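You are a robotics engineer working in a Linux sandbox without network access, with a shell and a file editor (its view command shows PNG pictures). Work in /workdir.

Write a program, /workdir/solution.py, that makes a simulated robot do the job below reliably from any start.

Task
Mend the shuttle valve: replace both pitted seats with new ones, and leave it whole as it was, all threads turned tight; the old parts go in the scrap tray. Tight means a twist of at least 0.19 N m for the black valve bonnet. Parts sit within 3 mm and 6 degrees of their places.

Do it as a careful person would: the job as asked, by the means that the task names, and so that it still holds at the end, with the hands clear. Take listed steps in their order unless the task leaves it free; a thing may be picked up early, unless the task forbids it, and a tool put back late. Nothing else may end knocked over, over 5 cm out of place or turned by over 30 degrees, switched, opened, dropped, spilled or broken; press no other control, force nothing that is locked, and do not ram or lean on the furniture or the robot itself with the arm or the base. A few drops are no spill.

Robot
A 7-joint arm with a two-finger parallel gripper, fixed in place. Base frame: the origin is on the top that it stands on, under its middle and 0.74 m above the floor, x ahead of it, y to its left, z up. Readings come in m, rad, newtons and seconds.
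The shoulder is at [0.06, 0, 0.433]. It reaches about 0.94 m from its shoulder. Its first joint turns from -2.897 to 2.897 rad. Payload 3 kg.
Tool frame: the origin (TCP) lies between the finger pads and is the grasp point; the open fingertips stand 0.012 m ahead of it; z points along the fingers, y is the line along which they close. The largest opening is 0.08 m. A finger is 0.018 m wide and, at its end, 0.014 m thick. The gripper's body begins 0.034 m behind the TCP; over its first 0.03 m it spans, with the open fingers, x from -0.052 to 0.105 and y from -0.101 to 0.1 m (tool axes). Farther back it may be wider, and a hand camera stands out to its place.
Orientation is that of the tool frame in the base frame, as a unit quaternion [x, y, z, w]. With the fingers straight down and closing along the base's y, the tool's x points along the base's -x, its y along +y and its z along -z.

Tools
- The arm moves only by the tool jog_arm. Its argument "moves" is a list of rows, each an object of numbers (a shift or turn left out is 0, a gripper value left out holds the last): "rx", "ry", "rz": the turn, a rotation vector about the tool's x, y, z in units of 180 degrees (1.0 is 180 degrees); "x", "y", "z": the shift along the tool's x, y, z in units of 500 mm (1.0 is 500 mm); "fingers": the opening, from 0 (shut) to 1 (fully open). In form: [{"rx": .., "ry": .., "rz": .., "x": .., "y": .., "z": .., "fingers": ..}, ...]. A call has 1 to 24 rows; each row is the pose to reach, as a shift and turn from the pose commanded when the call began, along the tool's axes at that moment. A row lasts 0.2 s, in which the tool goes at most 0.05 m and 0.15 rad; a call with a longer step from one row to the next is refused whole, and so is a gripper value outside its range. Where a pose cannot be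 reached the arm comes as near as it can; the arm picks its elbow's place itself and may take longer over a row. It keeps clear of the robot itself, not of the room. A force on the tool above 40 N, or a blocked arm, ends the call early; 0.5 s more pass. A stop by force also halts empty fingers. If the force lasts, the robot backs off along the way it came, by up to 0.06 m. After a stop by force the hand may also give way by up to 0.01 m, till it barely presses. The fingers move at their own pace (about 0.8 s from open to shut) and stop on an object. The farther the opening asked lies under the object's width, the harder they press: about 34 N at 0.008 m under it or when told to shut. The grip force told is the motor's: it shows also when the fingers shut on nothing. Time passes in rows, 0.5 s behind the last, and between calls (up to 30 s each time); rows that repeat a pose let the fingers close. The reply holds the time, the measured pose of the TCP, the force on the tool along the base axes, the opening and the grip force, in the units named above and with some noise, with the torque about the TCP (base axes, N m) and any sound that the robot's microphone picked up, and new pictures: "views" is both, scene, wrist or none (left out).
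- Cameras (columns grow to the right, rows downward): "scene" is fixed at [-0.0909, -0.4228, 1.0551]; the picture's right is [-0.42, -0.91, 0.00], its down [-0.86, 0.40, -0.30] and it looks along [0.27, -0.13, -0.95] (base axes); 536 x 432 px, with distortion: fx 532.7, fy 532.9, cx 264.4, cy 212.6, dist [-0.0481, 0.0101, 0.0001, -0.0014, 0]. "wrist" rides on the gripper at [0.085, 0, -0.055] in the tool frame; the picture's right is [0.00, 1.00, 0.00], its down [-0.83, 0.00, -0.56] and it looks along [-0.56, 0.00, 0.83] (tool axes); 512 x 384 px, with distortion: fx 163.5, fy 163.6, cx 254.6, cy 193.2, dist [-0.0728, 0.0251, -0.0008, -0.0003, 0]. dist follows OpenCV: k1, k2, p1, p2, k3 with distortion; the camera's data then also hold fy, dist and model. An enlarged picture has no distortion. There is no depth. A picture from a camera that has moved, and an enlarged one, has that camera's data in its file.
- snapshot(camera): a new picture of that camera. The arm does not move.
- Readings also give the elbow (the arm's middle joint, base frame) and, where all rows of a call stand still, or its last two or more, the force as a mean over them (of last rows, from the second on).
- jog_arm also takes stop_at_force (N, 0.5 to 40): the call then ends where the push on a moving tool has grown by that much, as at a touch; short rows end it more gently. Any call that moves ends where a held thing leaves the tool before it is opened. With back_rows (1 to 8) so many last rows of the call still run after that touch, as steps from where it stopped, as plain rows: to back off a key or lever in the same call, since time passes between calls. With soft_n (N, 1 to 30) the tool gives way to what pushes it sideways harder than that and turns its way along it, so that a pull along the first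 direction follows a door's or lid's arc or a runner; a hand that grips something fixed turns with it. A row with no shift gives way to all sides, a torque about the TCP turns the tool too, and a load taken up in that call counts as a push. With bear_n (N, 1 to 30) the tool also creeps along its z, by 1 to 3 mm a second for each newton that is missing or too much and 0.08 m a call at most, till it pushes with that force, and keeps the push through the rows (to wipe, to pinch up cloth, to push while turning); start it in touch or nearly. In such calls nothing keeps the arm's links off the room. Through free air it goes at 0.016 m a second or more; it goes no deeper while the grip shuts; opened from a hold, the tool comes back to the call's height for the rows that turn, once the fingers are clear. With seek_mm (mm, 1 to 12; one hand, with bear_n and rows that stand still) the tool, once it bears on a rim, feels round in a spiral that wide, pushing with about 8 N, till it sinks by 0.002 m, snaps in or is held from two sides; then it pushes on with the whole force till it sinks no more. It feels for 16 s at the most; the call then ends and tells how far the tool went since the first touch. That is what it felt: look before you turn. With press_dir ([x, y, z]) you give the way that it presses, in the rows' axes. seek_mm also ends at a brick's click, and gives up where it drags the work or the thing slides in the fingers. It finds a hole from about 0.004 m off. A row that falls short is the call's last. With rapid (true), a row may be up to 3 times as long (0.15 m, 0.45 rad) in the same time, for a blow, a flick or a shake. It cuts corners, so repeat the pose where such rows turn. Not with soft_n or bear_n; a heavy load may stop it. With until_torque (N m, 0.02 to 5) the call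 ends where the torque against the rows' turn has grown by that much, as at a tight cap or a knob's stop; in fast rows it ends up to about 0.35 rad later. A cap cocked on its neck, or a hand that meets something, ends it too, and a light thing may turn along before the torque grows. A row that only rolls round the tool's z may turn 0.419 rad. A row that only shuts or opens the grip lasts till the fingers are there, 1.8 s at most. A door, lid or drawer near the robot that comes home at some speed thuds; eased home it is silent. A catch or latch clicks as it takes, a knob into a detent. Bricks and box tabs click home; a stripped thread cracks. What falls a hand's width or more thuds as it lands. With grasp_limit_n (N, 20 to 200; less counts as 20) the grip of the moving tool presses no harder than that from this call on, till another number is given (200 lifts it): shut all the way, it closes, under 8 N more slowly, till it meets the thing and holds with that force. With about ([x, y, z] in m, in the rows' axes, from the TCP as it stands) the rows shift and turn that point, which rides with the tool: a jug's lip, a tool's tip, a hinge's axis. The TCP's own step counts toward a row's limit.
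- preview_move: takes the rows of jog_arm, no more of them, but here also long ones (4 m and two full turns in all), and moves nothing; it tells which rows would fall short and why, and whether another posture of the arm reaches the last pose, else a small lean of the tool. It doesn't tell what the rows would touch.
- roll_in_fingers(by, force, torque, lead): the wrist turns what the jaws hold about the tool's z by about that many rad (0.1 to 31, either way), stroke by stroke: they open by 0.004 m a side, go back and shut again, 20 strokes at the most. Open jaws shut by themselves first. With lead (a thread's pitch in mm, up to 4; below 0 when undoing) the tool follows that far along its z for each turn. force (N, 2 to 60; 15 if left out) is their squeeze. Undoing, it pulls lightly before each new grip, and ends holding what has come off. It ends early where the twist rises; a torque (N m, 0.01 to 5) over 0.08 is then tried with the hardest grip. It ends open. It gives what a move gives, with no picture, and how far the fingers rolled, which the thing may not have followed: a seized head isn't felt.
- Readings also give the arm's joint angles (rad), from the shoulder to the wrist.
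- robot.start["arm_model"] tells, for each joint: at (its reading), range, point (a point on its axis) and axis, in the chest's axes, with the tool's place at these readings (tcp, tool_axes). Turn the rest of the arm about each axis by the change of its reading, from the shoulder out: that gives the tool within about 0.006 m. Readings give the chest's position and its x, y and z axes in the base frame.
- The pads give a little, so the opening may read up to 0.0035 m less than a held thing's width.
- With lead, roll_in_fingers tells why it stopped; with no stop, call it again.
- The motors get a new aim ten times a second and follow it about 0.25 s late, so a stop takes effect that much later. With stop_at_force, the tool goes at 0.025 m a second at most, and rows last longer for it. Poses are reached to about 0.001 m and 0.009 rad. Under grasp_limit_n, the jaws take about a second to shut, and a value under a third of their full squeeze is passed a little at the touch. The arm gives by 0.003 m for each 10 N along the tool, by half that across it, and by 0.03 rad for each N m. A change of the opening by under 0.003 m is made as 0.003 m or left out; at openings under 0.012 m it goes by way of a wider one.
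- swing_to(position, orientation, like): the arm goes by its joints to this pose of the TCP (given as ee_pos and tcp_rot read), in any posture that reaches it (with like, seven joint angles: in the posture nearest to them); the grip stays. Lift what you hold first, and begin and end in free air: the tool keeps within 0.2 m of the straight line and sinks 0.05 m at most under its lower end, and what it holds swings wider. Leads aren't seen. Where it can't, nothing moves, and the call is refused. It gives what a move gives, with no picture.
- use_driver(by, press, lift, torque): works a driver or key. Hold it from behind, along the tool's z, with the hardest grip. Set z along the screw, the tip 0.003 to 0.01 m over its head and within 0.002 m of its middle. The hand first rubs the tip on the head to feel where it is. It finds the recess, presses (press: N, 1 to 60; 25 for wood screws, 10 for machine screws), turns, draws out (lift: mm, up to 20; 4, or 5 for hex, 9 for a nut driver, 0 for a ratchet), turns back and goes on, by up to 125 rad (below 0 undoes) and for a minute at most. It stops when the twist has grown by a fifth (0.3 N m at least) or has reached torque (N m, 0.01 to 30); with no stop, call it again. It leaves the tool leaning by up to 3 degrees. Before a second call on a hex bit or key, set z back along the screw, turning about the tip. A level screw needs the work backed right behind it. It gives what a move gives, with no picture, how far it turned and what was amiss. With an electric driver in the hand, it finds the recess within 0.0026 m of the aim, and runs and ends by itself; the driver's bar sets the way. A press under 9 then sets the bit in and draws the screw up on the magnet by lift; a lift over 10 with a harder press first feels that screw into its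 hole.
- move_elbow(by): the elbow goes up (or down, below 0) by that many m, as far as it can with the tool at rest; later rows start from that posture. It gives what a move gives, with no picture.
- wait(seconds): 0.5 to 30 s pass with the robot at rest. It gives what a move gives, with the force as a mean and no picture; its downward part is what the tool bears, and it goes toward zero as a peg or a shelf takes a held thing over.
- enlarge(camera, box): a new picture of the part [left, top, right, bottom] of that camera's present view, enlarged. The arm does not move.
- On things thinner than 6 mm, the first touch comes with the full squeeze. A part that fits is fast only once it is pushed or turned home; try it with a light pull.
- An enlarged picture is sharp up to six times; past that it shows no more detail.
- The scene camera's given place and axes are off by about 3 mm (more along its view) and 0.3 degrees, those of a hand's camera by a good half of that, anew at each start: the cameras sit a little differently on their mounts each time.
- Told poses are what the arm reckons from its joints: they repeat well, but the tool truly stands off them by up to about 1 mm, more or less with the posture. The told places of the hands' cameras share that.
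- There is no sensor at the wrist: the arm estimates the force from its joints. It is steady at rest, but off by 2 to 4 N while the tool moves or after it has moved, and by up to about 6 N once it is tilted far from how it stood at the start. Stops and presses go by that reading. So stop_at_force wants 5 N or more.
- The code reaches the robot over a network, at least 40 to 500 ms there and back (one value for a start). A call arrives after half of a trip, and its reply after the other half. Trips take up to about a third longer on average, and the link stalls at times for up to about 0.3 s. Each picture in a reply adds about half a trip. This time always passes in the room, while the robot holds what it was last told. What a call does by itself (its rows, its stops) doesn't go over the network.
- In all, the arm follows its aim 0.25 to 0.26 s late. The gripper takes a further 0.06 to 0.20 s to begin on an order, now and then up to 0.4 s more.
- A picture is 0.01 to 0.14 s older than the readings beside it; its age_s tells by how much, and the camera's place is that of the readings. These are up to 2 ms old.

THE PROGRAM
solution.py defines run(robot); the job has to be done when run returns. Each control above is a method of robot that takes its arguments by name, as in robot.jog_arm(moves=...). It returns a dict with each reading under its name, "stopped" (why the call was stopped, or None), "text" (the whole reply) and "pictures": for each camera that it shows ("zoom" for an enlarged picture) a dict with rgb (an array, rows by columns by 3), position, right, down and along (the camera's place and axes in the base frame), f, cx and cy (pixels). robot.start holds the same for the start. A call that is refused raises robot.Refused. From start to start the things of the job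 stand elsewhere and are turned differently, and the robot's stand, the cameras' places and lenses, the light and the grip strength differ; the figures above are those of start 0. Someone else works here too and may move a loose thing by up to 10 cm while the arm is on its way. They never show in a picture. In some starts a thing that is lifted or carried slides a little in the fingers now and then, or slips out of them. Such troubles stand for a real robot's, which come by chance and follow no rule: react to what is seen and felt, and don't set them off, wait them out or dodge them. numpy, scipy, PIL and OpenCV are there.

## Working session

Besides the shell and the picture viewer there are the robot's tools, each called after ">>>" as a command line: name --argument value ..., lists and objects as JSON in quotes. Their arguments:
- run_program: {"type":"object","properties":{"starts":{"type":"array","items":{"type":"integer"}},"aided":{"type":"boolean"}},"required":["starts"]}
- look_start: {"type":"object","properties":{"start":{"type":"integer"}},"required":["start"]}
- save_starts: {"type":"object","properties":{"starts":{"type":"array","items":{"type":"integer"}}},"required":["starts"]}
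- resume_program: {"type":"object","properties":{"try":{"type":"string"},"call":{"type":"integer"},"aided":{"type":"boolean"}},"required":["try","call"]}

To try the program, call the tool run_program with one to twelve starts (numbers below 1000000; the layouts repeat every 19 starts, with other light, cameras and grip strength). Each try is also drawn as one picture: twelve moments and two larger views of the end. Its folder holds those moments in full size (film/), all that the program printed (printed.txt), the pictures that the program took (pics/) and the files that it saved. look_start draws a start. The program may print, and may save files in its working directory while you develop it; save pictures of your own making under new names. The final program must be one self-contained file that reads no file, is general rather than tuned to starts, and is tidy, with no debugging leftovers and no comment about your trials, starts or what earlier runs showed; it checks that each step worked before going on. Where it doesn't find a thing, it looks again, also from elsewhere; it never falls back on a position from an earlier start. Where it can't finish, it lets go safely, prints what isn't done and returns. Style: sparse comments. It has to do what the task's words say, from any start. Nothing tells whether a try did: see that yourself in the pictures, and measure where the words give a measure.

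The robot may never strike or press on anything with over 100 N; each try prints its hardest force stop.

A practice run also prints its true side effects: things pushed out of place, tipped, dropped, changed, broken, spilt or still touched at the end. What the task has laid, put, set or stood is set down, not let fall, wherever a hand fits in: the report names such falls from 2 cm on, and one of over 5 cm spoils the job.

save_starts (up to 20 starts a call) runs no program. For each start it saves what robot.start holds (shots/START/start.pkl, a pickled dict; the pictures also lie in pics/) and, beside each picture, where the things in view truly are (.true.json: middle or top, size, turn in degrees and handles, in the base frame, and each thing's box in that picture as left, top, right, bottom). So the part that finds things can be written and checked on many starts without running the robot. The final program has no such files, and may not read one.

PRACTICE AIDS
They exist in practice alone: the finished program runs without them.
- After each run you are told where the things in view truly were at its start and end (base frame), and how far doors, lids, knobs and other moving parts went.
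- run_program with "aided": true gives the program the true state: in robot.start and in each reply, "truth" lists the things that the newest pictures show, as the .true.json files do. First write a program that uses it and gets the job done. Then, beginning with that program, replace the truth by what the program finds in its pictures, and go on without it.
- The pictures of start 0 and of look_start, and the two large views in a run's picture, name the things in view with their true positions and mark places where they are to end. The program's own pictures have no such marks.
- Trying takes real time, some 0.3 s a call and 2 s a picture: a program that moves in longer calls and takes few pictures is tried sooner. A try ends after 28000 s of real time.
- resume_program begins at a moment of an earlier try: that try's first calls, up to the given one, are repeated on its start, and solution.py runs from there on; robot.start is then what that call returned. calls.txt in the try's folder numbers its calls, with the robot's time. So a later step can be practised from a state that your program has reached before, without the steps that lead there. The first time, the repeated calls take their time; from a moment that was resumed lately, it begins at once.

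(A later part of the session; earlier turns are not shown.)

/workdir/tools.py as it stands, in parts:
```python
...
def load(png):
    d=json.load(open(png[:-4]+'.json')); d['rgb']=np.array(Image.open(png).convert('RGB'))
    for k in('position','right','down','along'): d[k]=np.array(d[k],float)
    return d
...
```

```bash
cd /workdir
mkdir -p src && cat > src/a_head.py <<'EOF'
"""Mend the shuttle valve: open it, swap both seats, close it and turn it tight."""
import itertools
import math

import cv2
import numpy as np
from scipy import ndimage
from scipy.spatial.transform import Rotation

UP = np.array([0.0, 0.0, 1.0])
TIP = 0.012
FULL_OPEN = 0.08
CARRY_HEIGHT = 0.11


class Trouble(Exception):
    """A step did not work."""


class Lost(Trouble):
    """The held part has left the fingers."""


def wrap(angle):
    return (angle + math.pi) % math.tau - math.pi


def unit(v):
    return v / np.maximum(np.linalg.norm(v, axis=-1, keepdims=True), 1e-12)


def rot_z(angle):
    angle = np.asarray(angle, float)
    m = np.zeros(angle.shape + (3, 3))
    m[..., 0, 0] = m[..., 1, 1] = np.cos(angle)
    m[..., 1, 0] = np.sin(angle)
    m[..., 0, 1] = -m[..., 1, 0]
    m[..., 2, 2] = 1
    return m


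def rot_y(angle):
    return rot_z(angle)[..., [1, 2, 0], :][..., [1, 2, 0]]


def tool_axes(yaw, lean=0.0):
    """Fingers down, the camera's side towards yaw; a positive lean raises that side."""
    return rot_z(yaw + math.pi) @ rot_y(math.pi + lean)


def grid(*axes):
    return np.stack(np.meshgrid(*axes, indexing="ij"), -1).reshape(-1, len(axes))


def ring(radius, z, count=24):
    a = np.arange(count) * math.tau / count
    return np.stack([radius * np.cos(a), radius * np.sin(a), np.full(count, z)], -1)


def flat(point, z=0.0):
    return np.array([point[0], point[1], z])


def apart(a, b):
    return np.linalg.norm(np.asarray(a)[..., :2] - np.asarray(b)[..., :2], axis=-1)


EOF
cat > src/b_kin.py <<'EOF'
class Kinematics:
    """The arm as a chain of turns about z, y, z, y, z, y, z."""

    def __init__(self, start):
        model = start["arm_model"]
        points = np.array(model["point"] + [model["tcp"]]) + start["chest position"]
        frames = self.frames(np.array(model["at"]))
        self.shoulder = points[0]
        self.links = [f.T @ d for f, d in zip(frames, np.diff(points, axis=0))]
        self.low, self.high = np.array(model["range"]).T

    @staticmethod
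    def frames(q):
        turns = [(rot_y if i % 2 else rot_z)(q[..., i]) for i in range(7)]
        return list(itertools.accumulate(turns, np.matmul))

    def forward(self, q):
        """The places of the joints and of the TCP, and the joints' frames."""
        frames = self.frames(q)
        steps = [f @ link for f, link in zip(frames, self.links)]
        return list(itertools.accumulate(steps, initial=self.shoulder + 0 * steps[0])), frames

    def margin(self, q):
        return np.minimum(q - self.low, self.high - q).min(-1)

    def azimuth(self, point):
        return math.atan2(point[1] - self.shoulder[1], point[0] - self.shoulder[0])

    def inverse(self, position, axes, q7, near=None):
        """The joint angles for a pose with the last joint at q7, or None."""
        upper, fore = self.links[1] + self.links[2], self.links[3]
        hand = axes @ rot_z(-q7)
        reach = position - hand @ (self.links[5] + self.links[6]) - self.shoulder
        a, b = np.linalg.norm(upper), np.linalg.norm(fore)
        bend = (reach @ reach - a * a - b * b) / (2 * a * b)
        if abs(bend) > 0.985:
            return None
        q4 = math.acos(bend) + math.atan2(upper[0], upper[2]) - math.atan2(fore[0], fore[2])
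        along = (rot_y(-q4) @ upper + fore)[2]
        x, y, z = hand.T @ reach
        if abs(along) >= math.hypot(x, z):
            return None
        swing = math.acos(along / math.hypot(x, z))
        q6 = wrap(-swing - math.atan2(x, z))
        q5 = math.atan2(y, math.hypot(x, z) * math.sin(swing))
        m = hand @ rot_y(-q6) @ rot_z(-q5) @ rot_y(-q4)
        q1, q2, q3 = math.atan2(m[1, 2], m[0, 2]), math.acos(min(m[2, 2], 1)), math.atan2(m[2, 1], -m[2, 0])
        options = [(q1, q2, q3), (wrap(q1 + math.pi), -q2, wrap(q3 + math.pi))]
        if q2 < 0.02:
            q1 = self.azimuth(position) if near is None else near[0]
            options = [(q1, 0.0, wrap(math.atan2(m[1, 0], m[0, 0]) - q1))]
        options = [np.array([*o, q4, q5, q6, q7]) for o in options]
        options = [q for q in options if self.margin(q) > 0.02]
        key = (lambda q: abs(q[2])) if near is None else (lambda q: np.abs(q - near).sum())
        return min(options, key=key, default=None)


class Solid:
    """A convex obstacle, given by its bounding planes in a frame that stands on the bench."""

    def __init__(self, origin, yaw, planes):
        planes = np.array(planes, float)
        self.normals = planes[:, :3] @ rot_z(yaw).T
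        self.offsets = planes[:, 3] + self.normals @ flat(origin)

    @classmethod
    def box(cls, origin, yaw, xs, ys, top, extra=()):
        sides = [(-1, 0, 0, -xs[0]), (1, 0, 0, xs[1]), (0, -1, 0, -ys[0]), (0, 1, 0, ys[1])]
        return cls(origin, yaw, [*sides, (0, 0, 1, top), *extra])

    @classmethod
    def post(cls, origin, radius, top):
        return cls(origin, 0.0, [(*n, radius) for n in ring(1, 0, 8)] + [(0, 0, 1, top)])

    @classmethod
    def level(cls, top):
        return cls((0, 0), 0.0, [(0, 0, 1, top)])

    def distance(self, points):
        return (points @ self.normals.T - self.offsets).max(-1)


def hand_shape(opening):
    """Points on the gripper in the tool frame, each with the room that it needs."""
    side = opening / 2
    fingers = [(x, s * (side + y), z, 0.001) for x in (-0.009, 0.009) for s in (-1, 1)
               for y, z in ((0, TIP), (0.014, TIP), (0.018, -0.01), (0.03, -0.032))]
    body = grid((-0.052, -0.02, 0.01, 0.04), np.linspace(-0.101, 0.101, 11), (-0.034, -0.11), (0.005,))
    camera = grid((0.06, 0.083, 0.105), (-0.028, 0, 0.028), (-0.034, -0.085), (0.005,))
    wrist = [(0, 0, z, 0.065) for z in (-0.13, -0.19, -0.25)]
    return np.vstack([fingers, body, camera, wrist])


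EOF
cat > src/c_arm.py <<'EOF'
class Stance:
    """A way to hold the hand over a place: its yaw, lean and last joint."""

    def __init__(self, yaw, lean, q7):
        self.yaw, self.lean, self.q7 = yaw, lean, q7
        self.axes = tool_axes(yaw, lean)


class Arm:
    """Moves the hand, and keeps it and the arm off the known obstacles."""

    def __init__(self, robot):
        self.robot = robot
        self.reading = robot.start
        self.kin = Kinematics(robot.start)
        self.aim, self.aim_axes = self.position, self.axes
        self.opening = self.reading["finger_gap"]
        self.load = None
        self.room = {
            "bench": Solid.level(0.0),
            "stand": Solid.box((0, 0), 0.0, (-0.2, 0.152), (-0.138, 0.223), 0.1),
            "mast": Solid.post((-0.16, 0.17), 0.035, 2.0),
        }

    @property
    def position(self):
        return np.array(self.reading["ee_pos"], float)

    @property
    def axes(self):
        return Rotation.from_quat(self.reading["tcp_rot"]).as_matrix()

    @property
    def joints(self):
        return np.array(self.reading["joint angles"], float)

    @property
    def gap(self):
        return self.reading["finger_gap"]

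    def call(self, tool, **arguments):
        self.reading = getattr(self.robot, tool)(**arguments)
        return self.reading

    def check_load(self):
        if self.load is not None and not self.load.part.fits(self.gap):
            self.load = None
            raise Lost("the part has slipped out of the fingers")

    def shape(self, opening=None):
        if self.load is None:
            return hand_shape(self.opening if opening is None else opening)
        held = self.load.outline()
        return np.vstack([hand_shape(self.gap if opening is None else opening), np.c_[held, 0 * held[:, 0]]])

    def clearances(self, postures, shape, ignore=()):
        """The free distance to each obstacle (columns) in each posture (rows)."""
        places, frames = self.kin.forward(np.asarray(postures))
        hand = places[7][:, None] + shape[:, :3] @ frames[6].transpose(0, 2, 1)
        elbow, wrist, across = places[3], places[5], frames[4][..., 1]
        links = [elbow + t * (wrist - elbow) + s * across for t in (0, 0.3, 0.55, 0.8, 1) for s in (-0.05, 0, 0.05)]
        points = np.concatenate([hand, np.stack(links, 1)], 1)
        radii = np.r_[shape[:, 3], np.full(len(links), 0.068)]
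        solids = [solid for name, solid in self.room.items() if not name.startswith(tuple(ignore))]
        return np.stack([(solid.distance(points) - radii).min(1) for solid in solids], 1)

    def stances(self, places, yaws=None, leans=(0.0,), shape=None, ignore=(), rolls=(0.0,)):
        """Cost and stance, best first, of the ways to reach all places(axes), also when rolled."""
        shape = self.shape() if shape is None else shape
        yaws = np.radians(np.arange(0, 360, 10)) if yaws is None else yaws
        found = []
        for lean, swivels in itertools.product(leans, ((0.0,), (-0.5, 0.5), (-0.75, 0.75))):
            if found and min(cost for cost, _ in found) < 1 + 3 * abs(swivels[0]) + 6 * abs(lean - leans[0]):
                continue
            for yaw, swivel in itertools.product(yaws, swivels):
                axes = tool_axes(yaw, lean)
                points = places(axes)
                q7 = wrap(self.kin.azimuth(points[0]) - yaw + math.pi + swivel + 0.8) - 0.8
                postures = []
                for point, roll in itertools.product(points, rolls):
                    near = postures[-1] if postures else None
                    postures.append(self.kin.inverse(point, axes @ rot_z(roll), q7 + roll, near))
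                    if postures[-1] is None:
                        break
                else:
                    postures = np.array(postures)
                    free = self.clearances(postures, shape, ignore).min(0)
                    if free.min() > 0:
                        tight = (np.maximum(1 - free[1:] / 0.035, 0) ** 2).sum()
                        strained = max(1 - self.kin.margin(postures).min() / 0.2, 0) ** 2
                        strained += max(0.9 - postures[:, 3].min(), 0) * 4 + max(abs(q7 + 0.8) - 2.2, 0)
                        cost = 8 * tight + 5 * strained + 3 * abs(swivel) + 6 * abs(lean - leans[0])
                        found.append((cost + 0.1 * abs(q7 - self.joints[6]), Stance(yaw, lean, q7)))
        return sorted(found, key=lambda item: item[0])

    def stance(self, places, **options):
        found = self.stances(places, **options)
        if not found:
            raise Trouble("the hand cannot get there")
        return found[0][1]

    def route(self, goal):
        """Postures that lead to the goal by straight joint moves, clear of the room."""
        start, shape = self.joints, self.shape()
        wanted = np.minimum(self.clearances([start, goal], shape).min(0) - 0.006, 0.035)
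        wanted[0] = min(self.clearances([start, goal], shape)[:, 0].min() - 0.02, CARRY_HEIGHT - 0.01)

        def raised(q, z):
            places, frames = self.kin.forward(q)
            if places[7][2] > z - 0.02:
                return q
            outward = unit(flat(places[7] - self.kin.shoulder))
            for shift in (0, 0.04, -0.04, 0.08, -0.08, 0.12):
                via = self.kin.inverse(flat(places[7], z) + shift * outward, frames[6], q[6], q)
                if via is not None and self.kin.margin(via) > 0.06:
                    return via
            return q

        def clear(a, b):
            path = np.linspace(a, b, 3 + int(np.abs(b - a).max() / 0.04))
            return (self.clearances(path, shape).min(0) >= wanted).all()

        for z in (0.0, 0.2, 0.25, 0.3, 0.36, 0.42):
            a, b = raised(start, z), raised(goal, z)
            for vias in ([], [a], [b], [a, b]) if z else ([],):
                legs = [start, *vias, goal]
                if all(clear(p, q) for p, q in zip(legs, legs[1:])):
                    pieces = [np.linspace(p, q, 2 + int(np.abs(q - p)[:6].max() / 1.1))[1:]
                              for p, q in zip(legs, legs[1:]) if np.abs(q - p).max() > 1e-6]
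                    return np.vstack(pieces or [goal])
        raise Trouble("there is no clear way for the arm")

    def travel(self, position, stance):
        goal = self.kin.inverse(position, stance.axes, stance.q7)
        if goal is None:
            raise Trouble("the place is out of reach")
        route = self.route(goal)
        for i, q in enumerate(route):
            places, frames = self.kin.forward(q)
            aim, axes = (position, stance.axes) if i == len(route) - 1 else (places[7], frames[6])
            self.call("swing_to", position=aim.tolist(), like=q.tolist(),
                      orientation=Rotation.from_matrix(axes).as_quat().tolist())
            self.aim, self.aim_axes = aim, axes
            if self.reading["stopped"] or np.linalg.norm(self.position - aim) > 0.005:
                self.aim, self.aim_axes = self.position, self.axes
                self.check_load()
                raise Trouble("the arm was held up on its way")
            self.check_load()

    def move(self, position=None, axes=None, step=0.025, turn=0.12, opening=None, rest=0, **stops):
        """Go straight to a pose; tells whether it got there without a stop."""
        position = self.aim if position is None else np.asarray(position, float)
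        axes = self.aim_axes if axes is None else axes
        while True:
            shift = self.aim_axes.T @ (position - self.aim)
            spin = Rotation.from_matrix(self.aim_axes.T @ axes).as_rotvec()
            count = max(1, math.ceil(np.linalg.norm(shift) / step), math.ceil(np.linalg.norm(spin) / turn))
            shares = ([i / count for i in range(1, count + 1)] + [1.0] * rest)[:24]
            rows = [dict(zip(("x", "y", "z", "rx", "ry", "rz"), (s * np.r_[shift / 0.5, spin / math.pi]).tolist()))
                    for s in shares]
            if opening is not None:
                self.opening = opening
                rows = [dict(row, fingers=opening / FULL_OPEN) for row in rows]
            origin = self.aim
            reading = self.call("jog_arm", moves=rows, **stops)
            self.aim = origin + self.aim_axes @ shift * shares[-1]
            self.aim_axes = self.aim_axes @ Rotation.from_rotvec(spin * shares[-1]).as_matrix()
            short = "out of reach" in reading["text"]
            if reading["stopped"] and "row's line" in reading["stopped"]:
                way = unit(position - origin)
                self.aim, self.aim_axes = origin + way * (way @ (self.position - origin)), self.aim_axes
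            elif reading["stopped"] or short:
                self.aim, self.aim_axes = self.position, self.axes
            self.check_load()
            if short:
                raise Trouble("the arm cannot follow")
            if reading["stopped"] or shares[-1] == 1:
                return not reading["stopped"]

    def glide(self, position=None, axes=None, **options):
        if not self.move(position, axes, **options):
            raise Trouble("the hand has met something")

    def fingers(self, opening, **options):
        self.opening = opening
        self.call("jog_arm", moves=[{"fingers": opening / FULL_OPEN}], **options)


EOF
cat > src/x_dbg.py <<'EOF'
import pickle
class Spy:
    def __init__(s, robot):
        s._r = robot; s.start = robot.start; s.Refused = robot.Refused; s.log = []; s.tag=''; s.last=robot.start; s.n=0
        s.things = robot.start.get('truth')
    def __getattr__(s, name):
        def f(**kw):
            try: r = getattr(s._r, name)(**kw)
            except s.Refused as e:
                print('   REFUSED', name, e); raise
            s.n+=1
            if r.get('truth') is not None and r.get('pictures'): s.things = r['truth']
            if 'ee_pos' in r:
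                s.last=r
                extra=[l[:110] for l in r['text'].split('\n') if not l.startswith(('time_s','ee_pos','tcp_rot','force:','moment:','finger_gap','grasp_force','joint angles','elbow','chest','joints allow','mean','stopped'))]
                print('  #%d'%s.n,name[:5],'t',r['time_s'],r['ee_pos'],'F',r['force'],'Mz',r['moment'][2],'g',r['finger_gap'],'q',np.round(r['joint angles'],2).tolist(),(r['stopped'] or '')[:60],extra or '')
            for k,p in (r.get('pictures') or {}).items():
                p=dict(p); p['rgb']=cv2.imencode('.png',p['rgb'])[1]
                s.log.append(dict(n=s.n,tag=s.tag,cam=kw.get('camera',k),zoom=k=='zoom',pic=p,truth=r.get('truth'),reading={a:s.last[a] for a in('ee_pos','tcp_rot','finger_gap','joint angles','time_s')}))
            return r
        return f
    def save(s): pickle.dump(s.log,open('log.pkl','wb'))
EOF
cat > src/x_collect.py <<'EOF'
def zoom(robot,arm,P,half,tag):
    R=arm.axes; c=arm.position+R@[0.085,0,-0.055]; d=R.T@(np.array(P)-c)
    z=d@[-0.5627,0,0.8267]; x=d[1]/z; y=d@[-0.8267,0,-0.5627]/z
    k=1-0.0728*(x*x+y*y)+0.0251*(x*x+y*y)**2; u,v=254.6+163.5*x*k,193.2+163.5*y*k; h=163.5*half/z
    robot.tag=tag
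    robot.enlarge(camera='wrist',box=[int(u-h*4/3),int(v-h),int(u+h*4/3),int(v+h)])
def run(robot):
    robot=Spy(robot)
    try: collect(robot)
    finally: robot.save()
def collect(robot):
    arm=Arm(robot); T={}
    def learn():
        for t in robot.things:
            T[(t['name'],tuple(np.round(t.get('centre',t.get('top'))[:2],2)) if t['name']=='new seat' else 'top' in t)]=t
    learn()
    sc=robot.start['pictures']['scene']; C=sc['position']-sc['along']*sc['position'][2]/sc['along'][2]
    print('centre',C)
    arm.room['clutter']=Solid.level(0.27)
    az=arm.kin.azimuth(C); r=np.clip(apart(C,arm.kin.shoulder),0.4,0.62)
    for da in (-0.25,0.25):
        P=flat(arm.kin.shoulder,0.40)+r*np.array([math.cos(az+da),math.sin(az+da),0])
        st=arm.stance(lambda a:[P],yaws=[az+da+math.pi],leans=(0.45,0.3,0.15,0))
        arm.travel(P,st)
        robot.tag='survey'
        robot.snapshot(camera='wrist'); learn()
        robot.snapshot(camera='scene'); learn()
        for box in ([60,20,270,180],[242,20,452,180],[60,160,270,320],[242,160,452,320]):
            robot.tag='tile'; robot.enlarge(camera='wrist',box=box); learn()
    del arm.room['clutter']
    b=T[('black valve bonnet',False)]; V=flat(b['centre']); vy=math.radians(b['yaw'])
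    l=T[('shuttle valve leaflet',False)]; ly=math.radians(l['yaw']); L=flat(l['centre'])-rot_z(ly)@[0,0.0965,0]
    n=unit(np.array([0,-0.265,0.14]))
    arm.room['leaflet']=Solid.box(L,ly,(-0.21,0.21),(0,0.193),0.265,[(*n,0.003)])
    arm.room['valve']=Solid.box(V,vy,(-0.07,0.07),(-0.04,0.04),0.054)
    arm.room['stack']=Solid.post(V,0.021,0.147)
    print('valve',V,vy,'leaflet',L,ly)
    sts=arm.stances(lambda a:[flat(V,0.122),flat(V,0.2)],ignore=['stack'],rolls=np.radians([-90,-45,0,45,90]))
    st=sts[0][1]; print('stance',sts[0][0],st.yaw,st.q7)
    for k,roll in enumerate((-math.pi/2,0,math.pi/2)):
        s=Stance(st.yaw-roll,0,st.q7+roll)
        arm.travel(flat(V,0.2),s)
        zoom(robot,arm,flat(V,0.135),0.035,'cap_high')
        arm.glide(flat(V,0.17))
        zoom(robot,arm,flat(V,0.135),0.028,'cap')
        arm.glide(flat(V,0.2))
    zoom(robot,arm,arm.position,0.045,'fingers')
    arm.fingers(0.04); zoom(robot,arm,arm.position,0.03,'fingers')
    arm.fingers(0.045)
    spots=[('seat',flat(t['centre'],0.022)) for k,t in T.items() if k[0]=='new seat']+[('holder',V+rot_z(vy)@[-0.18,-0.01,0.016])]
    for tag,P in spots:
        sts=arm.stances(lambda a:[P,P+0.11*UP],leans=(0,-0.15,0.15,0.3))
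        st=sts[0][1]; print('stance',tag,P,sts[0][0],st.yaw,st.lean,st.q7)
        arm.travel(P+0.11*UP,st)
        robot.tag=tag+'_wide'; robot.snapshot(camera='wrist')
        zoom(robot,arm,P,0.05,tag+'_high')
        arm.glide(P+0.035*UP)
        zoom(robot,arm,P-0.008*UP,0.028,tag)
        arm.glide(P+0.11*UP)
    t=[t for k,t in T.items() if k[0]=='scrap tray'][0]; P=flat(t.get('centre',t.get('top')),0.027)
    P=P-unit(flat(P-arm.kin.shoulder))*(0.04 if apart(P,arm.kin.shoulder)>0.75 else 0)
    sts=arm.stances(lambda a:[P,P+0.11*UP],leans=(0,0.15,0.3,0.45))
    st=sts[0][1]; print('stance tray',P,sts[0][0],st.yaw,st.lean,st.q7)
    arm.travel(P+0.11*UP,st)
    robot.tag='tray_wide'; robot.snapshot(camera='wrist')
    arm.glide(P+0.03*UP); arm.glide(P+0.11*UP)
EOF
cat src/a_head.py src/b_kin.py src/c_arm.py src/x_dbg.py src/x_collect.py > solution.py
python3 - <<'EOF'
import pickle, numpy as np, solution as S, math
from scipy.spatial.transform import Rotation
for s in range(0,19,3):
    st=pickle.load(open(f'shots/{s}/start.pkl','rb'))
    k=S.Kinematics(st); q=np.array(st['joint angles'])
    pl,fr=k.forward(q); R=Rotation.from_quat(st['tcp_rot']).as_matrix()
    print(np.round(pl[7]-st['ee_pos'],4), np.abs(fr[6]-R).max().round(4), np.round(k.inverse(pl[7],fr[6],q[6])-q,3))
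print(np.round(k.links,4), S.tool_axes(math.pi).round(2), S.tool_axes(0,0.3).round(2))
EOF
```

```text
[ 0.0002 -0.0002 -0.0003] 0.0009 [ 0.001 -0.    -0.001  0.    -0.    -0.     0.   ]
[-0.0003  0.     -0.0005] 0.0015 [ 0. -0. -0.  0. -0.  0.  0.]
[0.0004 0.0003 0.0006] 0.0016 [ 0.001  0.    -0.001 -0.    -0.     0.     0.   ]
[ 0.     -0.0005 -0.0001] 0.001 [ 0.003 -0.    -0.003  0.     0.    -0.     0.   ]
[-0.0008  0.0002 -0.0002] 0.0008 [ 0.002 -0.    -0.002  0.    -0.    -0.     0.   ]
[ 0.0006 -0.0006  0.0002] 0.0033 [-0. -0.  0.  0.  0.  0.  0.]
[ 0.0002 -0.      0.0003] 0.0011 [ 0.  0. -0. -0. -0. -0.  0.]
[[ 0.00e+00  0.00e+00  0.00e+00]
 [ 0.00e+00 -0.00e+00  3.16e-01]
 [ 8.25e-02 -0.00e+00 -0.00e+00]
 [-8.26e-02  0.00e+00  3.84e-01]
 [ 0.00e+00  0.00e+00  0.00e+00]
 [-8.80e-02  0.00e+00  1.07e-01]
 [-0.00e+00  1.00e-04  1.00e-01]] [[-1.  0.  0.]
 [ 0.  1. -0.]
 [-0.  0. -1.]] [[ 0.96 -0.    0.3 ]
 [-0.   -1.   -0.  ]
 [ 0.3   0.   -0.96]]
```

>>> run_program --starts '[13,6,16]' --aided true

```text
start 13: the program crashed; ended at 9 s after 16 calls; force stops 0; side effects: none; picture: runs/013_start13/film.png
truly, at the start (base frame, m): new seat middle [0.323, -0.552, 0.011], turned 151.0 degrees; new seat middle [0.323, -0.366, 0.011], turned 147.0 degrees; black valve bonnet middle [0.152, -0.286, 0.099], turned 135.0 degrees; red bonnet cap middle [0.152, -0.286, 0.139], turned 135.0 degrees; scrap tray top [0.4, -0.725, 0.004], turned 159.0 degrees
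truly, at the end (base frame, m): new seat middle [0.323, -0.552, 0.011], turned 151.0 degrees; new seat middle [0.323, -0.366, 0.011], turned 147.0 degrees; black valve bonnet middle [0.152, -0.286, 0.099], turned 135.0 degrees; red bonnet cap middle [0.152, -0.286, 0.139], turned 135.0 degrees; scrap tray top [0.4, -0.725, 0.004], turned 159.0 degrees; shuttle valve leaflet middle [0.0, -0.58, 0.133], turned 154.0 degrees
centre [ 0.11944376 -0.39064295  0.        ]
  #1 swing t 2.2 [0.0205, -0.3979, 0.4003] F [1.5, -1.6, -0.5] Mz -0.11 g 0.0799 q [-1.62, -0.13, -0.05, 2.26, -0.0, 1.46, 0.0]  
  #8 swing t 5.1 [0.217, -0.3685, 0.3998] F [0.2, -1.7, 0.6] Mz -0.12 g 0.0799 q [-1.18, -0.13, 0.01, 2.26, 0.0, 1.46, -0.0]  
valve [ 0.152 -0.286  0.   ] 2.356194490192345 leaflet [ 0.04230282 -0.49326637  0.        ] 2.6878070480712677
stance 3.520040613605754 2.6179938779914944 0.014027076168318997
  #15 swing t 8.3 [0.0994, -0.3895, 0.3253] F [0.4, -1.9, 0.1] Mz -0.27 g 0.0799 q [-0.66, -0.31, -0.72, 2.6, -0.55, 1.01, -0.78]  
   REFUSED swing_to it found no way there; nothing moved
Traceback (most recent call last):
  File "solution.py", line 379, in run
    try: collect(robot)
         ~~~~~~~^^^^^^^
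  File "solution.py", line 412, in collect
    arm.travel(flat(V,0.2),s)
    ~~~~~~~~~~^^^^^^^^^^^^^^^
  File "solution.py", line 301, in travel
    self.call("swing_to", position=aim.tolist(), like=q.tolist(),
    ~~~~~~~~~^^^^^^^^^^^^^^^^^^^^^^^^^^^^^^^^^^^^^^^^^^^^^^^^^^^^
  File "solution.py", line 202, in call
    self.reading = getattr(self.robot, tool)(**arguments)
                   ~~~~~~~~~~~~~~~~~~~~~~~~~^^^^^^^^^^^^^
  File "solution.py", line 356, in f
    try: r = getattr(s._r, name)(**kw)
             ~~~~~~~~~~~~~~~~~~~^^^^^^
Refused: it found no way there; nothing moved

start 6: the program ran to its end; ended at 51 s after 57 calls; force stops 0; side effects: none; picture: runs/013_start6/film.png
truly, at the start (base frame, m): new seat middle [0.663, 0.446, 0.011], turned -9.0 degrees; new seat middle [0.637, 0.522, 0.011], turned -95.0 degrees; black valve bonnet middle [0.392, 0.117, 0.099], turned -135.0 degrees; red bonnet cap middle [0.392, 0.117, 0.139], turned -135.0 degrees; scrap tray top [0.844, 0.347, 0.004], turned -138.0 degrees
truly, at the end (base frame, m): new seat middle [0.663, 0.446, 0.011], turned -9.0 degrees; new seat middle [0.637, 0.522, 0.011], turned -95.0 degrees; scrap tray top [0.844, 0.347, 0.004], turned -138.0 degrees; scrap tray middle [0.844, 0.347, 0.014], turned -138.0 degrees; shuttle valve leaflet middle [0.843, 0.036, 0.133], turned -124.0 degrees
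4, -0.5, 0.6] Mz 0.08 g 0.08 q [0.21, 0.1, 0.11, 2.86, -0.06, 0.18, 1.6]  
  #30 jog_a t 21.7 [0.392, 0.1174, 0.2] F [-2.2, 1.4, -3.1] Mz 0.01 g 0.08 q [0.21, -0.03, 0.14, 2.88, 0.02, 0.29, 1.55]  
  #32 jog_a t 23.0 [0.392, 0.1175, 0.1998] F [-2.3, 1.0, -3.2] Mz 0.02 g 0.04 q [0.21, -0.02, 0.14, 2.88, 0.02, 0.29, 1.55]  
  #34 jog_a t 24.1 [0.392, 0.1174, 0.1998] F [-2.2, 1.1, -3.2] Mz 0.0 g 0.0448 q [0.21, -0.02, 0.14, 2.88, 0.02, 0.29, 1.55]  
stance seat [0.663 0.446 0.022] 0.021511303517967886 2.443460952792061 0 1.3348869648203212
  #35 swing t 26.2 [0.5832, 0.2825, 0.1869] F [-1.9, 2.3, -0.3] Mz 0.1 g 0.0448 q [0.42, 0.51, 0.07, 2.05, 0.0, 0.59, 1.45]  
  #36 swing t 28.3 [0.6634, 0.4462, 0.132] F [-0.3, -0.1, 0.0] Mz 0.06 g 0.0448 q [0.64, 1.04, 0.0, 1.22, 0.0, 0.88, 1.34]  
  #39 jog_a t 29.9 [0.6633, 0.446, 0.0578] F [0.7, 1.1, -0.4] Mz 0.02 g 0.0448 q [0.64, 1.21, 0.0, 1.11, 0.0, 0.82, 1.34]  
  #41 jog_a t 31.5 [0.6627, 0.4455, 0.132] F [0.1, 2.6, 1.3] Mz 0.08 g 0.0448 q [0.64, 1.04, -0.0, 1.23, 0.0, 0.87, 1.34]  
stance seat [0.637 0.522 0.022] 0.95996918285864 3.141592653589793 -0.15 0.7353081714135994
  #42 swing t 33.1 [0.6371, 0.5226, 0.1319] F [-1.1, -0.9, -0.3] Mz 0.14 g 0.0448 q [0.89, 1.1, -0.21, 1.17, 0.11, 0.78, 0.73]  
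  #45 jog_a t 34.8 [0.6369, 0.5213, 0.057] F [-0.7, 1.9, 2.9] Mz 0.09 g 0.0448 q [0.87, 1.28, -0.19, 1.03, 0.11, 0.73, 0.75]  
  #47 jog_a t 36.4 [0.6367, 0.522, 0.1316] F [-0.3, 2.6, 0.5] Mz -0.02 g 0.0448 q [0.89, 1.1, -0.2, 1.17, 0.1, 0.77, 0.74]  
stance holder [0.51220815 0.25135029 0.016     ] 2.95002236175998 0.5235987755982988 -0.15 -3.1579780812542007
  #48 swing t 42.5 [0.5125, 0.2521, 0.1259] F [1.2, 1.3, 0.9] Mz 0.08 g 0.0448 q [0.5, 0.54, 0.01, 2.19, -0.01, 0.56, -3.15]  
  #51 jog_a t 44.0 [0.5123, 0.252, 0.0511] F [-0.3, 1.2, 0.2] Mz 0.05 g 0.0448 q [0.5, 0.73, 0.0, 2.12, 0.0, 0.44, -3.16]  
  #53 jog_a t 45.3 [0.5117, 0.2516, 0.1254] F [1.4, 0.4, -0.4] Mz 0.06 g 0.0448 q [0.48, 0.54, 0.02, 2.2, -0.02, 0.56, -3.14]  
stance tray [0.80742181 0.33081248 0.027     ] 2.724251199561779 0.17453292519943295 0.45 -2.8994880043822144
  #54 swing t 47.7 [0.807, 0.3302, 0.1369] F [0.7, 0.2, -0.4] Mz -0.03 g 0.0448 q [0.6, 1.13, -0.24, 1.24, 0.17, 0.36, -2.91]  
  #56 jog_a t 49.1 [0.8074, 0.3312, 0.0568] F [0.0, 0.8, 1.0] Mz 0.09 g 0.0448 q [0.57, 1.34, -0.22, 1.05, 0.14, 0.33, -2.87]  
  #57 jog_a t 50.5 [0.8072, 0.3308, 0.1368] F [-0.4, 0.0, -1.2] Mz 0.15 g 0.0448 q [0.6, 1.13, -0.24, 1.24, 0.16, 0.36, -2.91]

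start 16: the program ran to its end; ended at 60 s after 57 calls; force stops 0; side effects: none; picture: runs/013_start16/film.png
truly, at the start (base frame, m): new seat middle [0.125, 0.788, 0.011], turned -47.0 degrees; new seat middle [0.18, 0.487, 0.011], turned -22.0 degrees; black valve bonnet middle [0.145, 0.36, 0.099], turned -90.0 degrees; red bonnet cap middle [0.145, 0.36, 0.139], turned -90.0 degrees; scrap tray top [0.298, 0.634, 0.004], turned -174.0 degrees
truly, at the end (base frame, m): new seat middle [0.125, 0.788, 0.011], turned -47.0 degrees; new seat middle [0.18, 0.487, 0.011], turned -22.0 degrees; black valve bonnet middle [0.145, 0.36, 0.099], turned -90.0 degrees; red bonnet cap middle [0.145, 0.36, 0.139], turned -90.0 degrees; scrap tray top [0.298, 0.634, 0.004], turned -174.0 degrees; scrap tray middle [0.298, 0.634, 0.014], turned -174.0 degrees; shuttle valve leaflet middle [0.57, 0.492, 0.133], turned -93.0 degrees
2] F [-2.3, 2.2, 1.3] Mz 0.11 g 0.08 q [1.21, 0.13, 0.11, 2.8, -0.07, 0.21, 1.57]  
  #30 jog_a t 28.1 [0.1447, 0.3597, 0.2007] F [-2.6, 1.6, -1.5] Mz -0.04 g 0.08 q [1.2, 0.01, 0.14, 2.82, -0.0, 0.31, 1.52]  
  #32 jog_a t 29.7 [0.1448, 0.3598, 0.2004] F [-2.6, 1.6, -1.6] Mz -0.04 g 0.0401 q [1.2, 0.01, 0.14, 2.82, -0.0, 0.31, 1.52]  
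  #34 jog_a t 30.8 [0.1448, 0.3598, 0.2005] F [-2.6, 1.5, -1.5] Mz -0.04 g 0.045 q [1.2, 0.01, 0.14, 2.82, -0.0, 0.31, 1.52]  
stance seat [0.125 0.788 0.022] 2.4805239467680336 4.537856055185257 -0.15 0.09210589638036448
  #35 swing t 33.1 [0.1594, 0.6217, 0.1879] F [-1.7, 0.4, 0.3] Mz 0.07 g 0.045 q [1.34, 0.57, 0.07, 1.97, -0.0, 0.53, 0.81]  
  #36 swing t 35.4 [0.1251, 0.7879, 0.1322] F [-2.3, -0.2, -0.6] Mz 0.06 g 0.045 q [1.5, 1.12, -0.01, 1.12, -0.0, 0.75, 0.1]  
  #39 jog_a t 37.5 [0.125, 0.7881, 0.0566] F [-1.8, 1.8, -0.3] Mz 0.14 g 0.045 q [1.49, 1.31, -0.0, 0.96, -0.01, 0.72, 0.11]  
  #41 jog_a t 39.3 [0.1251, 0.7881, 0.132] F [-2.2, 1.8, -1.6] Mz 0.03 g 0.045 q [1.49, 1.12, 0.0, 1.12, -0.02, 0.75, 0.11]  
stance seat [0.18  0.487 0.022] 7.2191555678834485 4.363323129985824 0.3 0.10727851147971612
  #42 swing t 42.1 [0.1799, 0.4868, 0.1319] F [-2.7, 1.3, 0.0] Mz 0.32 g 0.045 q [1.23, 0.54, 0.09, 2.14, -0.02, 0.76, 0.11]  
  #45 jog_a t 44.0 [0.1806, 0.487, 0.0571] F [-2.2, 0.7, -2.2] Mz 0.2 g 0.045 q [1.23, 0.73, 0.08, 2.07, -0.04, 0.64, 0.12]  
  #47 jog_a t 45.9 [0.1802, 0.4863, 0.132] F [-3.3, 2.5, -0.6] Mz 0.08 g 0.045 q [1.22, 0.54, 0.1, 2.14, -0.04, 0.76, 0.12]  
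stance holder [0.135 0.54  0.016] 2.028236233818882 1.3962634015954636 -0.15 -3.105247428006618
  #48 swing t 51.1 [0.1348, 0.5405, 0.126] F [-2.8, 0.9, -0.4] Mz 0.11 g 0.045 q [1.35, 0.59, 0.08, 2.09, -0.07, 0.62, -3.06]  
  #51 jog_a t 53.0 [0.1353, 0.5403, 0.0508] F [-1.7, 1.3, 0.3] Mz 0.25 g 0.045 q [1.36, 0.78, 0.06, 2.01, -0.08, 0.51, -3.05]  
  #53 jog_a t 54.5 [0.1349, 0.5393, 0.1258] F [-2.8, 3.5, -1.1] Mz 0.11 g 0.045 q [1.35, 0.59, 0.07, 2.09, -0.07, 0.62, -3.06]  
stance tray [0.298 0.634 0.027] 0.008275155014599234 1.0471975511965976 0 -2.9772484498540077
  #54 swing t 56.1 [0.2983, 0.6345, 0.1364] F [-4.3, 1.8, -0.5] Mz 0.08 g 0.045 q [1.19, 0.81, 0.03, 1.66, -0.03, 0.68, -2.96]  
  #56 jog_a t 58.0 [0.2977, 0.6344, 0.0576] F [-2.9, 1.1, -0.8] Mz 0.08 g 0.045 q [1.19, 0.98, 0.02, 1.57, -0.03, 0.59, -2.96]  
  #57 jog_a t 59.4 [0.2979, 0.634, 0.1375] F [-1.4, 0.0, -3.1] Mz -0.04 g 0.045 q [1.18, 0.81, 0.04, 1.66, -0.05, 0.68, -2.95]
```

```bash
cd /workdir && python3 - <<'EOF'
s=open('src/x_dbg.py').read()
s=s.replace("import pickle\n","import pickle\n_LOG=open('trace.txt','w')\ndef say(*a): print(*a,file=_LOG,flush=True)\n").replace("print('   REFUSED'","say('   REFUSED'").replace("print('  #%d'","say('  #%d'")
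open('src/x_dbg.py','w').write(s)
s=open('src/x_collect.py').read().replace("print(","say(")
open('src/x_collect.py','w').write(s)
EOF
cat > src/x_probe.py <<'EOF'
def run(robot):
    robot=Spy(robot); arm=Arm(robot); k=arm.kin
    V=np.array([0.152,-0.286,0]); az=k.azimuth(V)
    def sw(P,yaw,swv):
        q7=wrap(az-yaw+math.pi+swv+0.8)-0.8; R=tool_axes(yaw); q=k.inverse(P,R,q7)
        if q is None: print('noik',P[2],round(yaw,2),swv); return False
        try:
            r=robot.swing_to(position=P.tolist(),orientation=Rotation.from_matrix(R).as_quat().tolist(),like=q.tolist()); res=np.round(r['joint angles'],2); 
        except robot.Refused as e: res=str(e)
        print(np.round(P,2),round(wrap(yaw-az),2),swv,q.round(2),res)
        return not isinstance(res,str)
    home=lambda: sw(V*1.3+[0,0,0.33],az+math.pi,0)
    for swv in (0,0.3,0.5,0.75,-0.5):
        for dy in (math.pi,math.pi/2,0.3):
            for z in (0.2,):
                home()
                sw(flat(V,z),az+dy,swv)
EOF
cat src/a_head.py src/b_kin.py src/c_arm.py src/x_dbg.py src/x_probe.py > solution.py
```

```text
(no output)
```

>>> run_program --starts '[13]' --aided true

```text
start 13: the program ran to its end; ended at 54 s after 24 calls; force stops 0; side effects: none; picture: runs/014_start13/film.png
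truly, at the start (base frame, m): new seat middle [0.323, -0.552, 0.011], turned 151.0 degrees; new seat middle [0.323, -0.366, 0.011], turned 147.0 degrees; black valve bonnet middle [0.152, -0.286, 0.099], turned 135.0 degrees; red bonnet cap middle [0.152, -0.286, 0.139], turned 135.0 degrees; scrap tray top [0.4, -0.725, 0.004], turned 159.0 degrees
truly, at the end (base frame, m): new seat middle [0.323, -0.552, 0.011], turned 151.0 degrees; new seat middle [0.323, -0.366, 0.011], turned 147.0 degrees; black valve bonnet middle [0.152, -0.286, 0.099], turned 135.0 degrees; red bonnet cap middle [0.152, -0.286, 0.139], turned 135.0 degrees; scrap tray top [0.4, -0.725, 0.004], turned 159.0 degrees; shuttle valve leaflet middle [0.0, -0.58, 0.133], turned 154.0 degrees
0.96 0
[ 0.2  -0.37  0.33] -3.14 0 [-1.34 -0.3   0.13  2.69  0.06  0.76 -0.  ] [-1.31 -0.3   0.1   2.69  0.04  0.76  0.01]
[ 0.15 -0.29  0.2 ] -3.14 0.3 [-0.65 -0.18 -0.75  3.02 -0.45  0.28  0.3 ] [-0.67 -0.18 -0.73  3.02 -0.44  0.28  0.3 ]
[ 0.2  -0.37  0.33] -3.14 0 [-1.34 -0.3   0.13  2.69  0.06  0.76 -0.  ] [-1.31 -0.3   0.1   2.68  0.04  0.76  0.01]
[ 0.15 -0.29  0.2 ] 1.57 0.3 [-0.65 -0.18 -0.75  3.02 -0.45  0.28  1.87] [-0.68 -0.18 -0.71  3.02 -0.42  0.27  1.84]
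[ 0.2  -0.37  0.33] -3.14 0 [-1.34 -0.3   0.13  2.69  0.06  0.76 -0.  ] [-1.31 -0.3   0.09  2.69  0.04  0.76  0.01]
[ 0.15 -0.29  0.2 ] 0.3 0.3 [-0.65 -0.18 -0.75  3.02 -0.45  0.28 -3.14] [-0.64 -0.18 -0.76  3.02 -0.46  0.28 -3.14]
[ 0.2  -0.37  0.33] -3.14 0 [-1.34 -0.3   0.13  2.69  0.06  0.76 -0.  ] [-1.31 -0.3   0.1   2.68  0.04  0.76  0.01]
[ 0.15 -0.29  0.2 ] -3.14 0.5 [-0.34 -0.26 -1.15  2.99 -0.74  0.35  0.5 ] [-0.34 -0.25 -1.14  2.99 -0.73  0.34  0.49]
[ 0.2  -0.37  0.33] -3.14 0 [-1.34 -0.3   0.13  2.69  0.06  0.76 -0.  ] [-1.31 -0.3   0.1   2.69  0.04  0.76  0.01]
noik 0.2 0.31 0.5
[ 0.2  -0.37  0.33] -3.14 0 [-1.34 -0.3   0.13  2.69  0.06  0.76 -0.  ] [-1.31 -0.3   0.1   2.69  0.04  0.76  0.01]
[ 0.15 -0.29  0.2 ] 0.3 0.5 [-0.34 -0.26 -1.15  2.99 -0.74  0.35 -2.94] [-0.33 -0.25 -1.15  2.99 -0.76  0.35 -2.93]
[ 0.2  -0.37  0.33] -3.14 0 [-1.34 -0.3   0.13  2.69  0.06  0.76 -0.  ] [-1.31 -0.3   0.1   2.69  0.04  0.76  0.02]
[ 0.15 -0.29  0.2 ] -3.14 0.75 [-0.11 -0.49 -1.47  2.94 -1.12  0.55  0.75] it found no way there; nothing moved
[ 0.2  -0.37  0.33] -3.14 0 [-1.34 -0.3   0.13  2.69  0.06  0.76 -0.  ] [-1.31 -0.3   0.1   2.69  0.04  0.76  0.01]
noik 0.2 0.31 0.75
[ 0.2  -0.37  0.33] -3.14 0 [-1.34 -0.3   0.13  2.69  0.06  0.76 -0.  ] [-1.31 -0.3   0.1   2.69  0.04  0.76  0.01]
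[ 0.15 -0.29  0.2 ] 0.3 0.75 [-0.11 -0.49 -1.47  2.94 -1.12  0.55 -2.69] it found no way there; nothing moved
[ 0.2  -0.37  0.33] -3.14 0 [-1.34 -0.3   0.13  2.69  0.06  0.76 -0.  ] [-1.31 -0.3   0.1   2.69  0.04  0.76  0.01]
[ 0.15 -0.29  0.2 ] -3.14 -0.5 [-2.18 -0.26  1.15  2.99  0.74  0.35 -0.5 ] [-2.16 -0.24  1.12  2.99  0.73  0.33 -0.49]
[ 0.2  -0.37  0.33] -3.14 0 [-1.34 -0.3   0.13  2.69  0.06  0.76 -0.  ] [-1.32 -0.3   0.11  2.69  0.05  0.76  0.  ]
[ 0.15 -0.29  0.2 ] 1.57 -0.5 [-2.18 -0.26  1.15  2.99  0.74  0.35  1.07] [-2.13 -0.24  1.09  3.    0.7   0.33  1.1 ]
[ 0.2  -0.37  0.33] -3.14 0 [-1.34 -0.3   0.13  2.69  0.06  0.76 -0.  ] [-1.32 -0.3   0.1   2.69  0.04  0.76  0.01]
noik 0.2 -0.96 -0.5
```

```bash
cd /workdir && grep -v "0.33\]" runs/014_start13/printed.txt | tr -s ' '
```

```text
noik 0.2 1.88 0
noik 0.2 0.31 0
noik 0.2 -0.96 0
[ 0.15 -0.29 0.2 ] -3.14 0.3 [-0.65 -0.18 -0.75 3.02 -0.45 0.28 0.3 ] [-0.67 -0.18 -0.73 3.02 -0.44 0.28 0.3 ]
[ 0.15 -0.29 0.2 ] 1.57 0.3 [-0.65 -0.18 -0.75 3.02 -0.45 0.28 1.87] [-0.68 -0.18 -0.71 3.02 -0.42 0.27 1.84]
[ 0.15 -0.29 0.2 ] 0.3 0.3 [-0.65 -0.18 -0.75 3.02 -0.45 0.28 -3.14] [-0.64 -0.18 -0.76 3.02 -0.46 0.28 -3.14]
[ 0.15 -0.29 0.2 ] -3.14 0.5 [-0.34 -0.26 -1.15 2.99 -0.74 0.35 0.5 ] [-0.34 -0.25 -1.14 2.99 -0.73 0.34 0.49]
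noik 0.2 0.31 0.5
[ 0.15 -0.29 0.2 ] 0.3 0.5 [-0.34 -0.26 -1.15 2.99 -0.74 0.35 -2.94] [-0.33 -0.25 -1.15 2.99 -0.76 0.35 -2.93]
[ 0.15 -0.29 0.2 ] -3.14 0.75 [-0.11 -0.49 -1.47 2.94 -1.12 0.55 0.75] it found no way there; nothing moved
noik 0.2 0.31 0.75
[ 0.15 -0.29 0.2 ] 0.3 0.75 [-0.11 -0.49 -1.47 2.94 -1.12 0.55 -2.69] it found no way there; nothing moved
[ 0.15 -0.29 0.2 ] -3.14 -0.5 [-2.18 -0.26 1.15 2.99 0.74 0.35 -0.5 ] [-2.16 -0.24 1.12 2.99 0.73 0.33 -0.49]
[ 0.15 -0.29 0.2 ] 1.57 -0.5 [-2.18 -0.26 1.15 2.99 0.74 0.35 1.07] [-2.13 -0.24 1.09 3. 0.7 0.33 1.1 ]
noik 0.2 -0.96 -0.5
```

```bash
cd /workdir && sed -i 's/((0.0,), (-0.5, 0.5), (-0.75, 0.75))/((0.0,), (-0.3, 0.3), (-0.5, 0.5))/; s/6 \* abs(lean - leans\[0\])/20 * abs(lean - leans[0])/' src/c_arm.py && cat src/a_head.py src/b_kin.py src/c_arm.py src/x_dbg.py src/x_collect.py > solution.py
```

```text
(no output)
```

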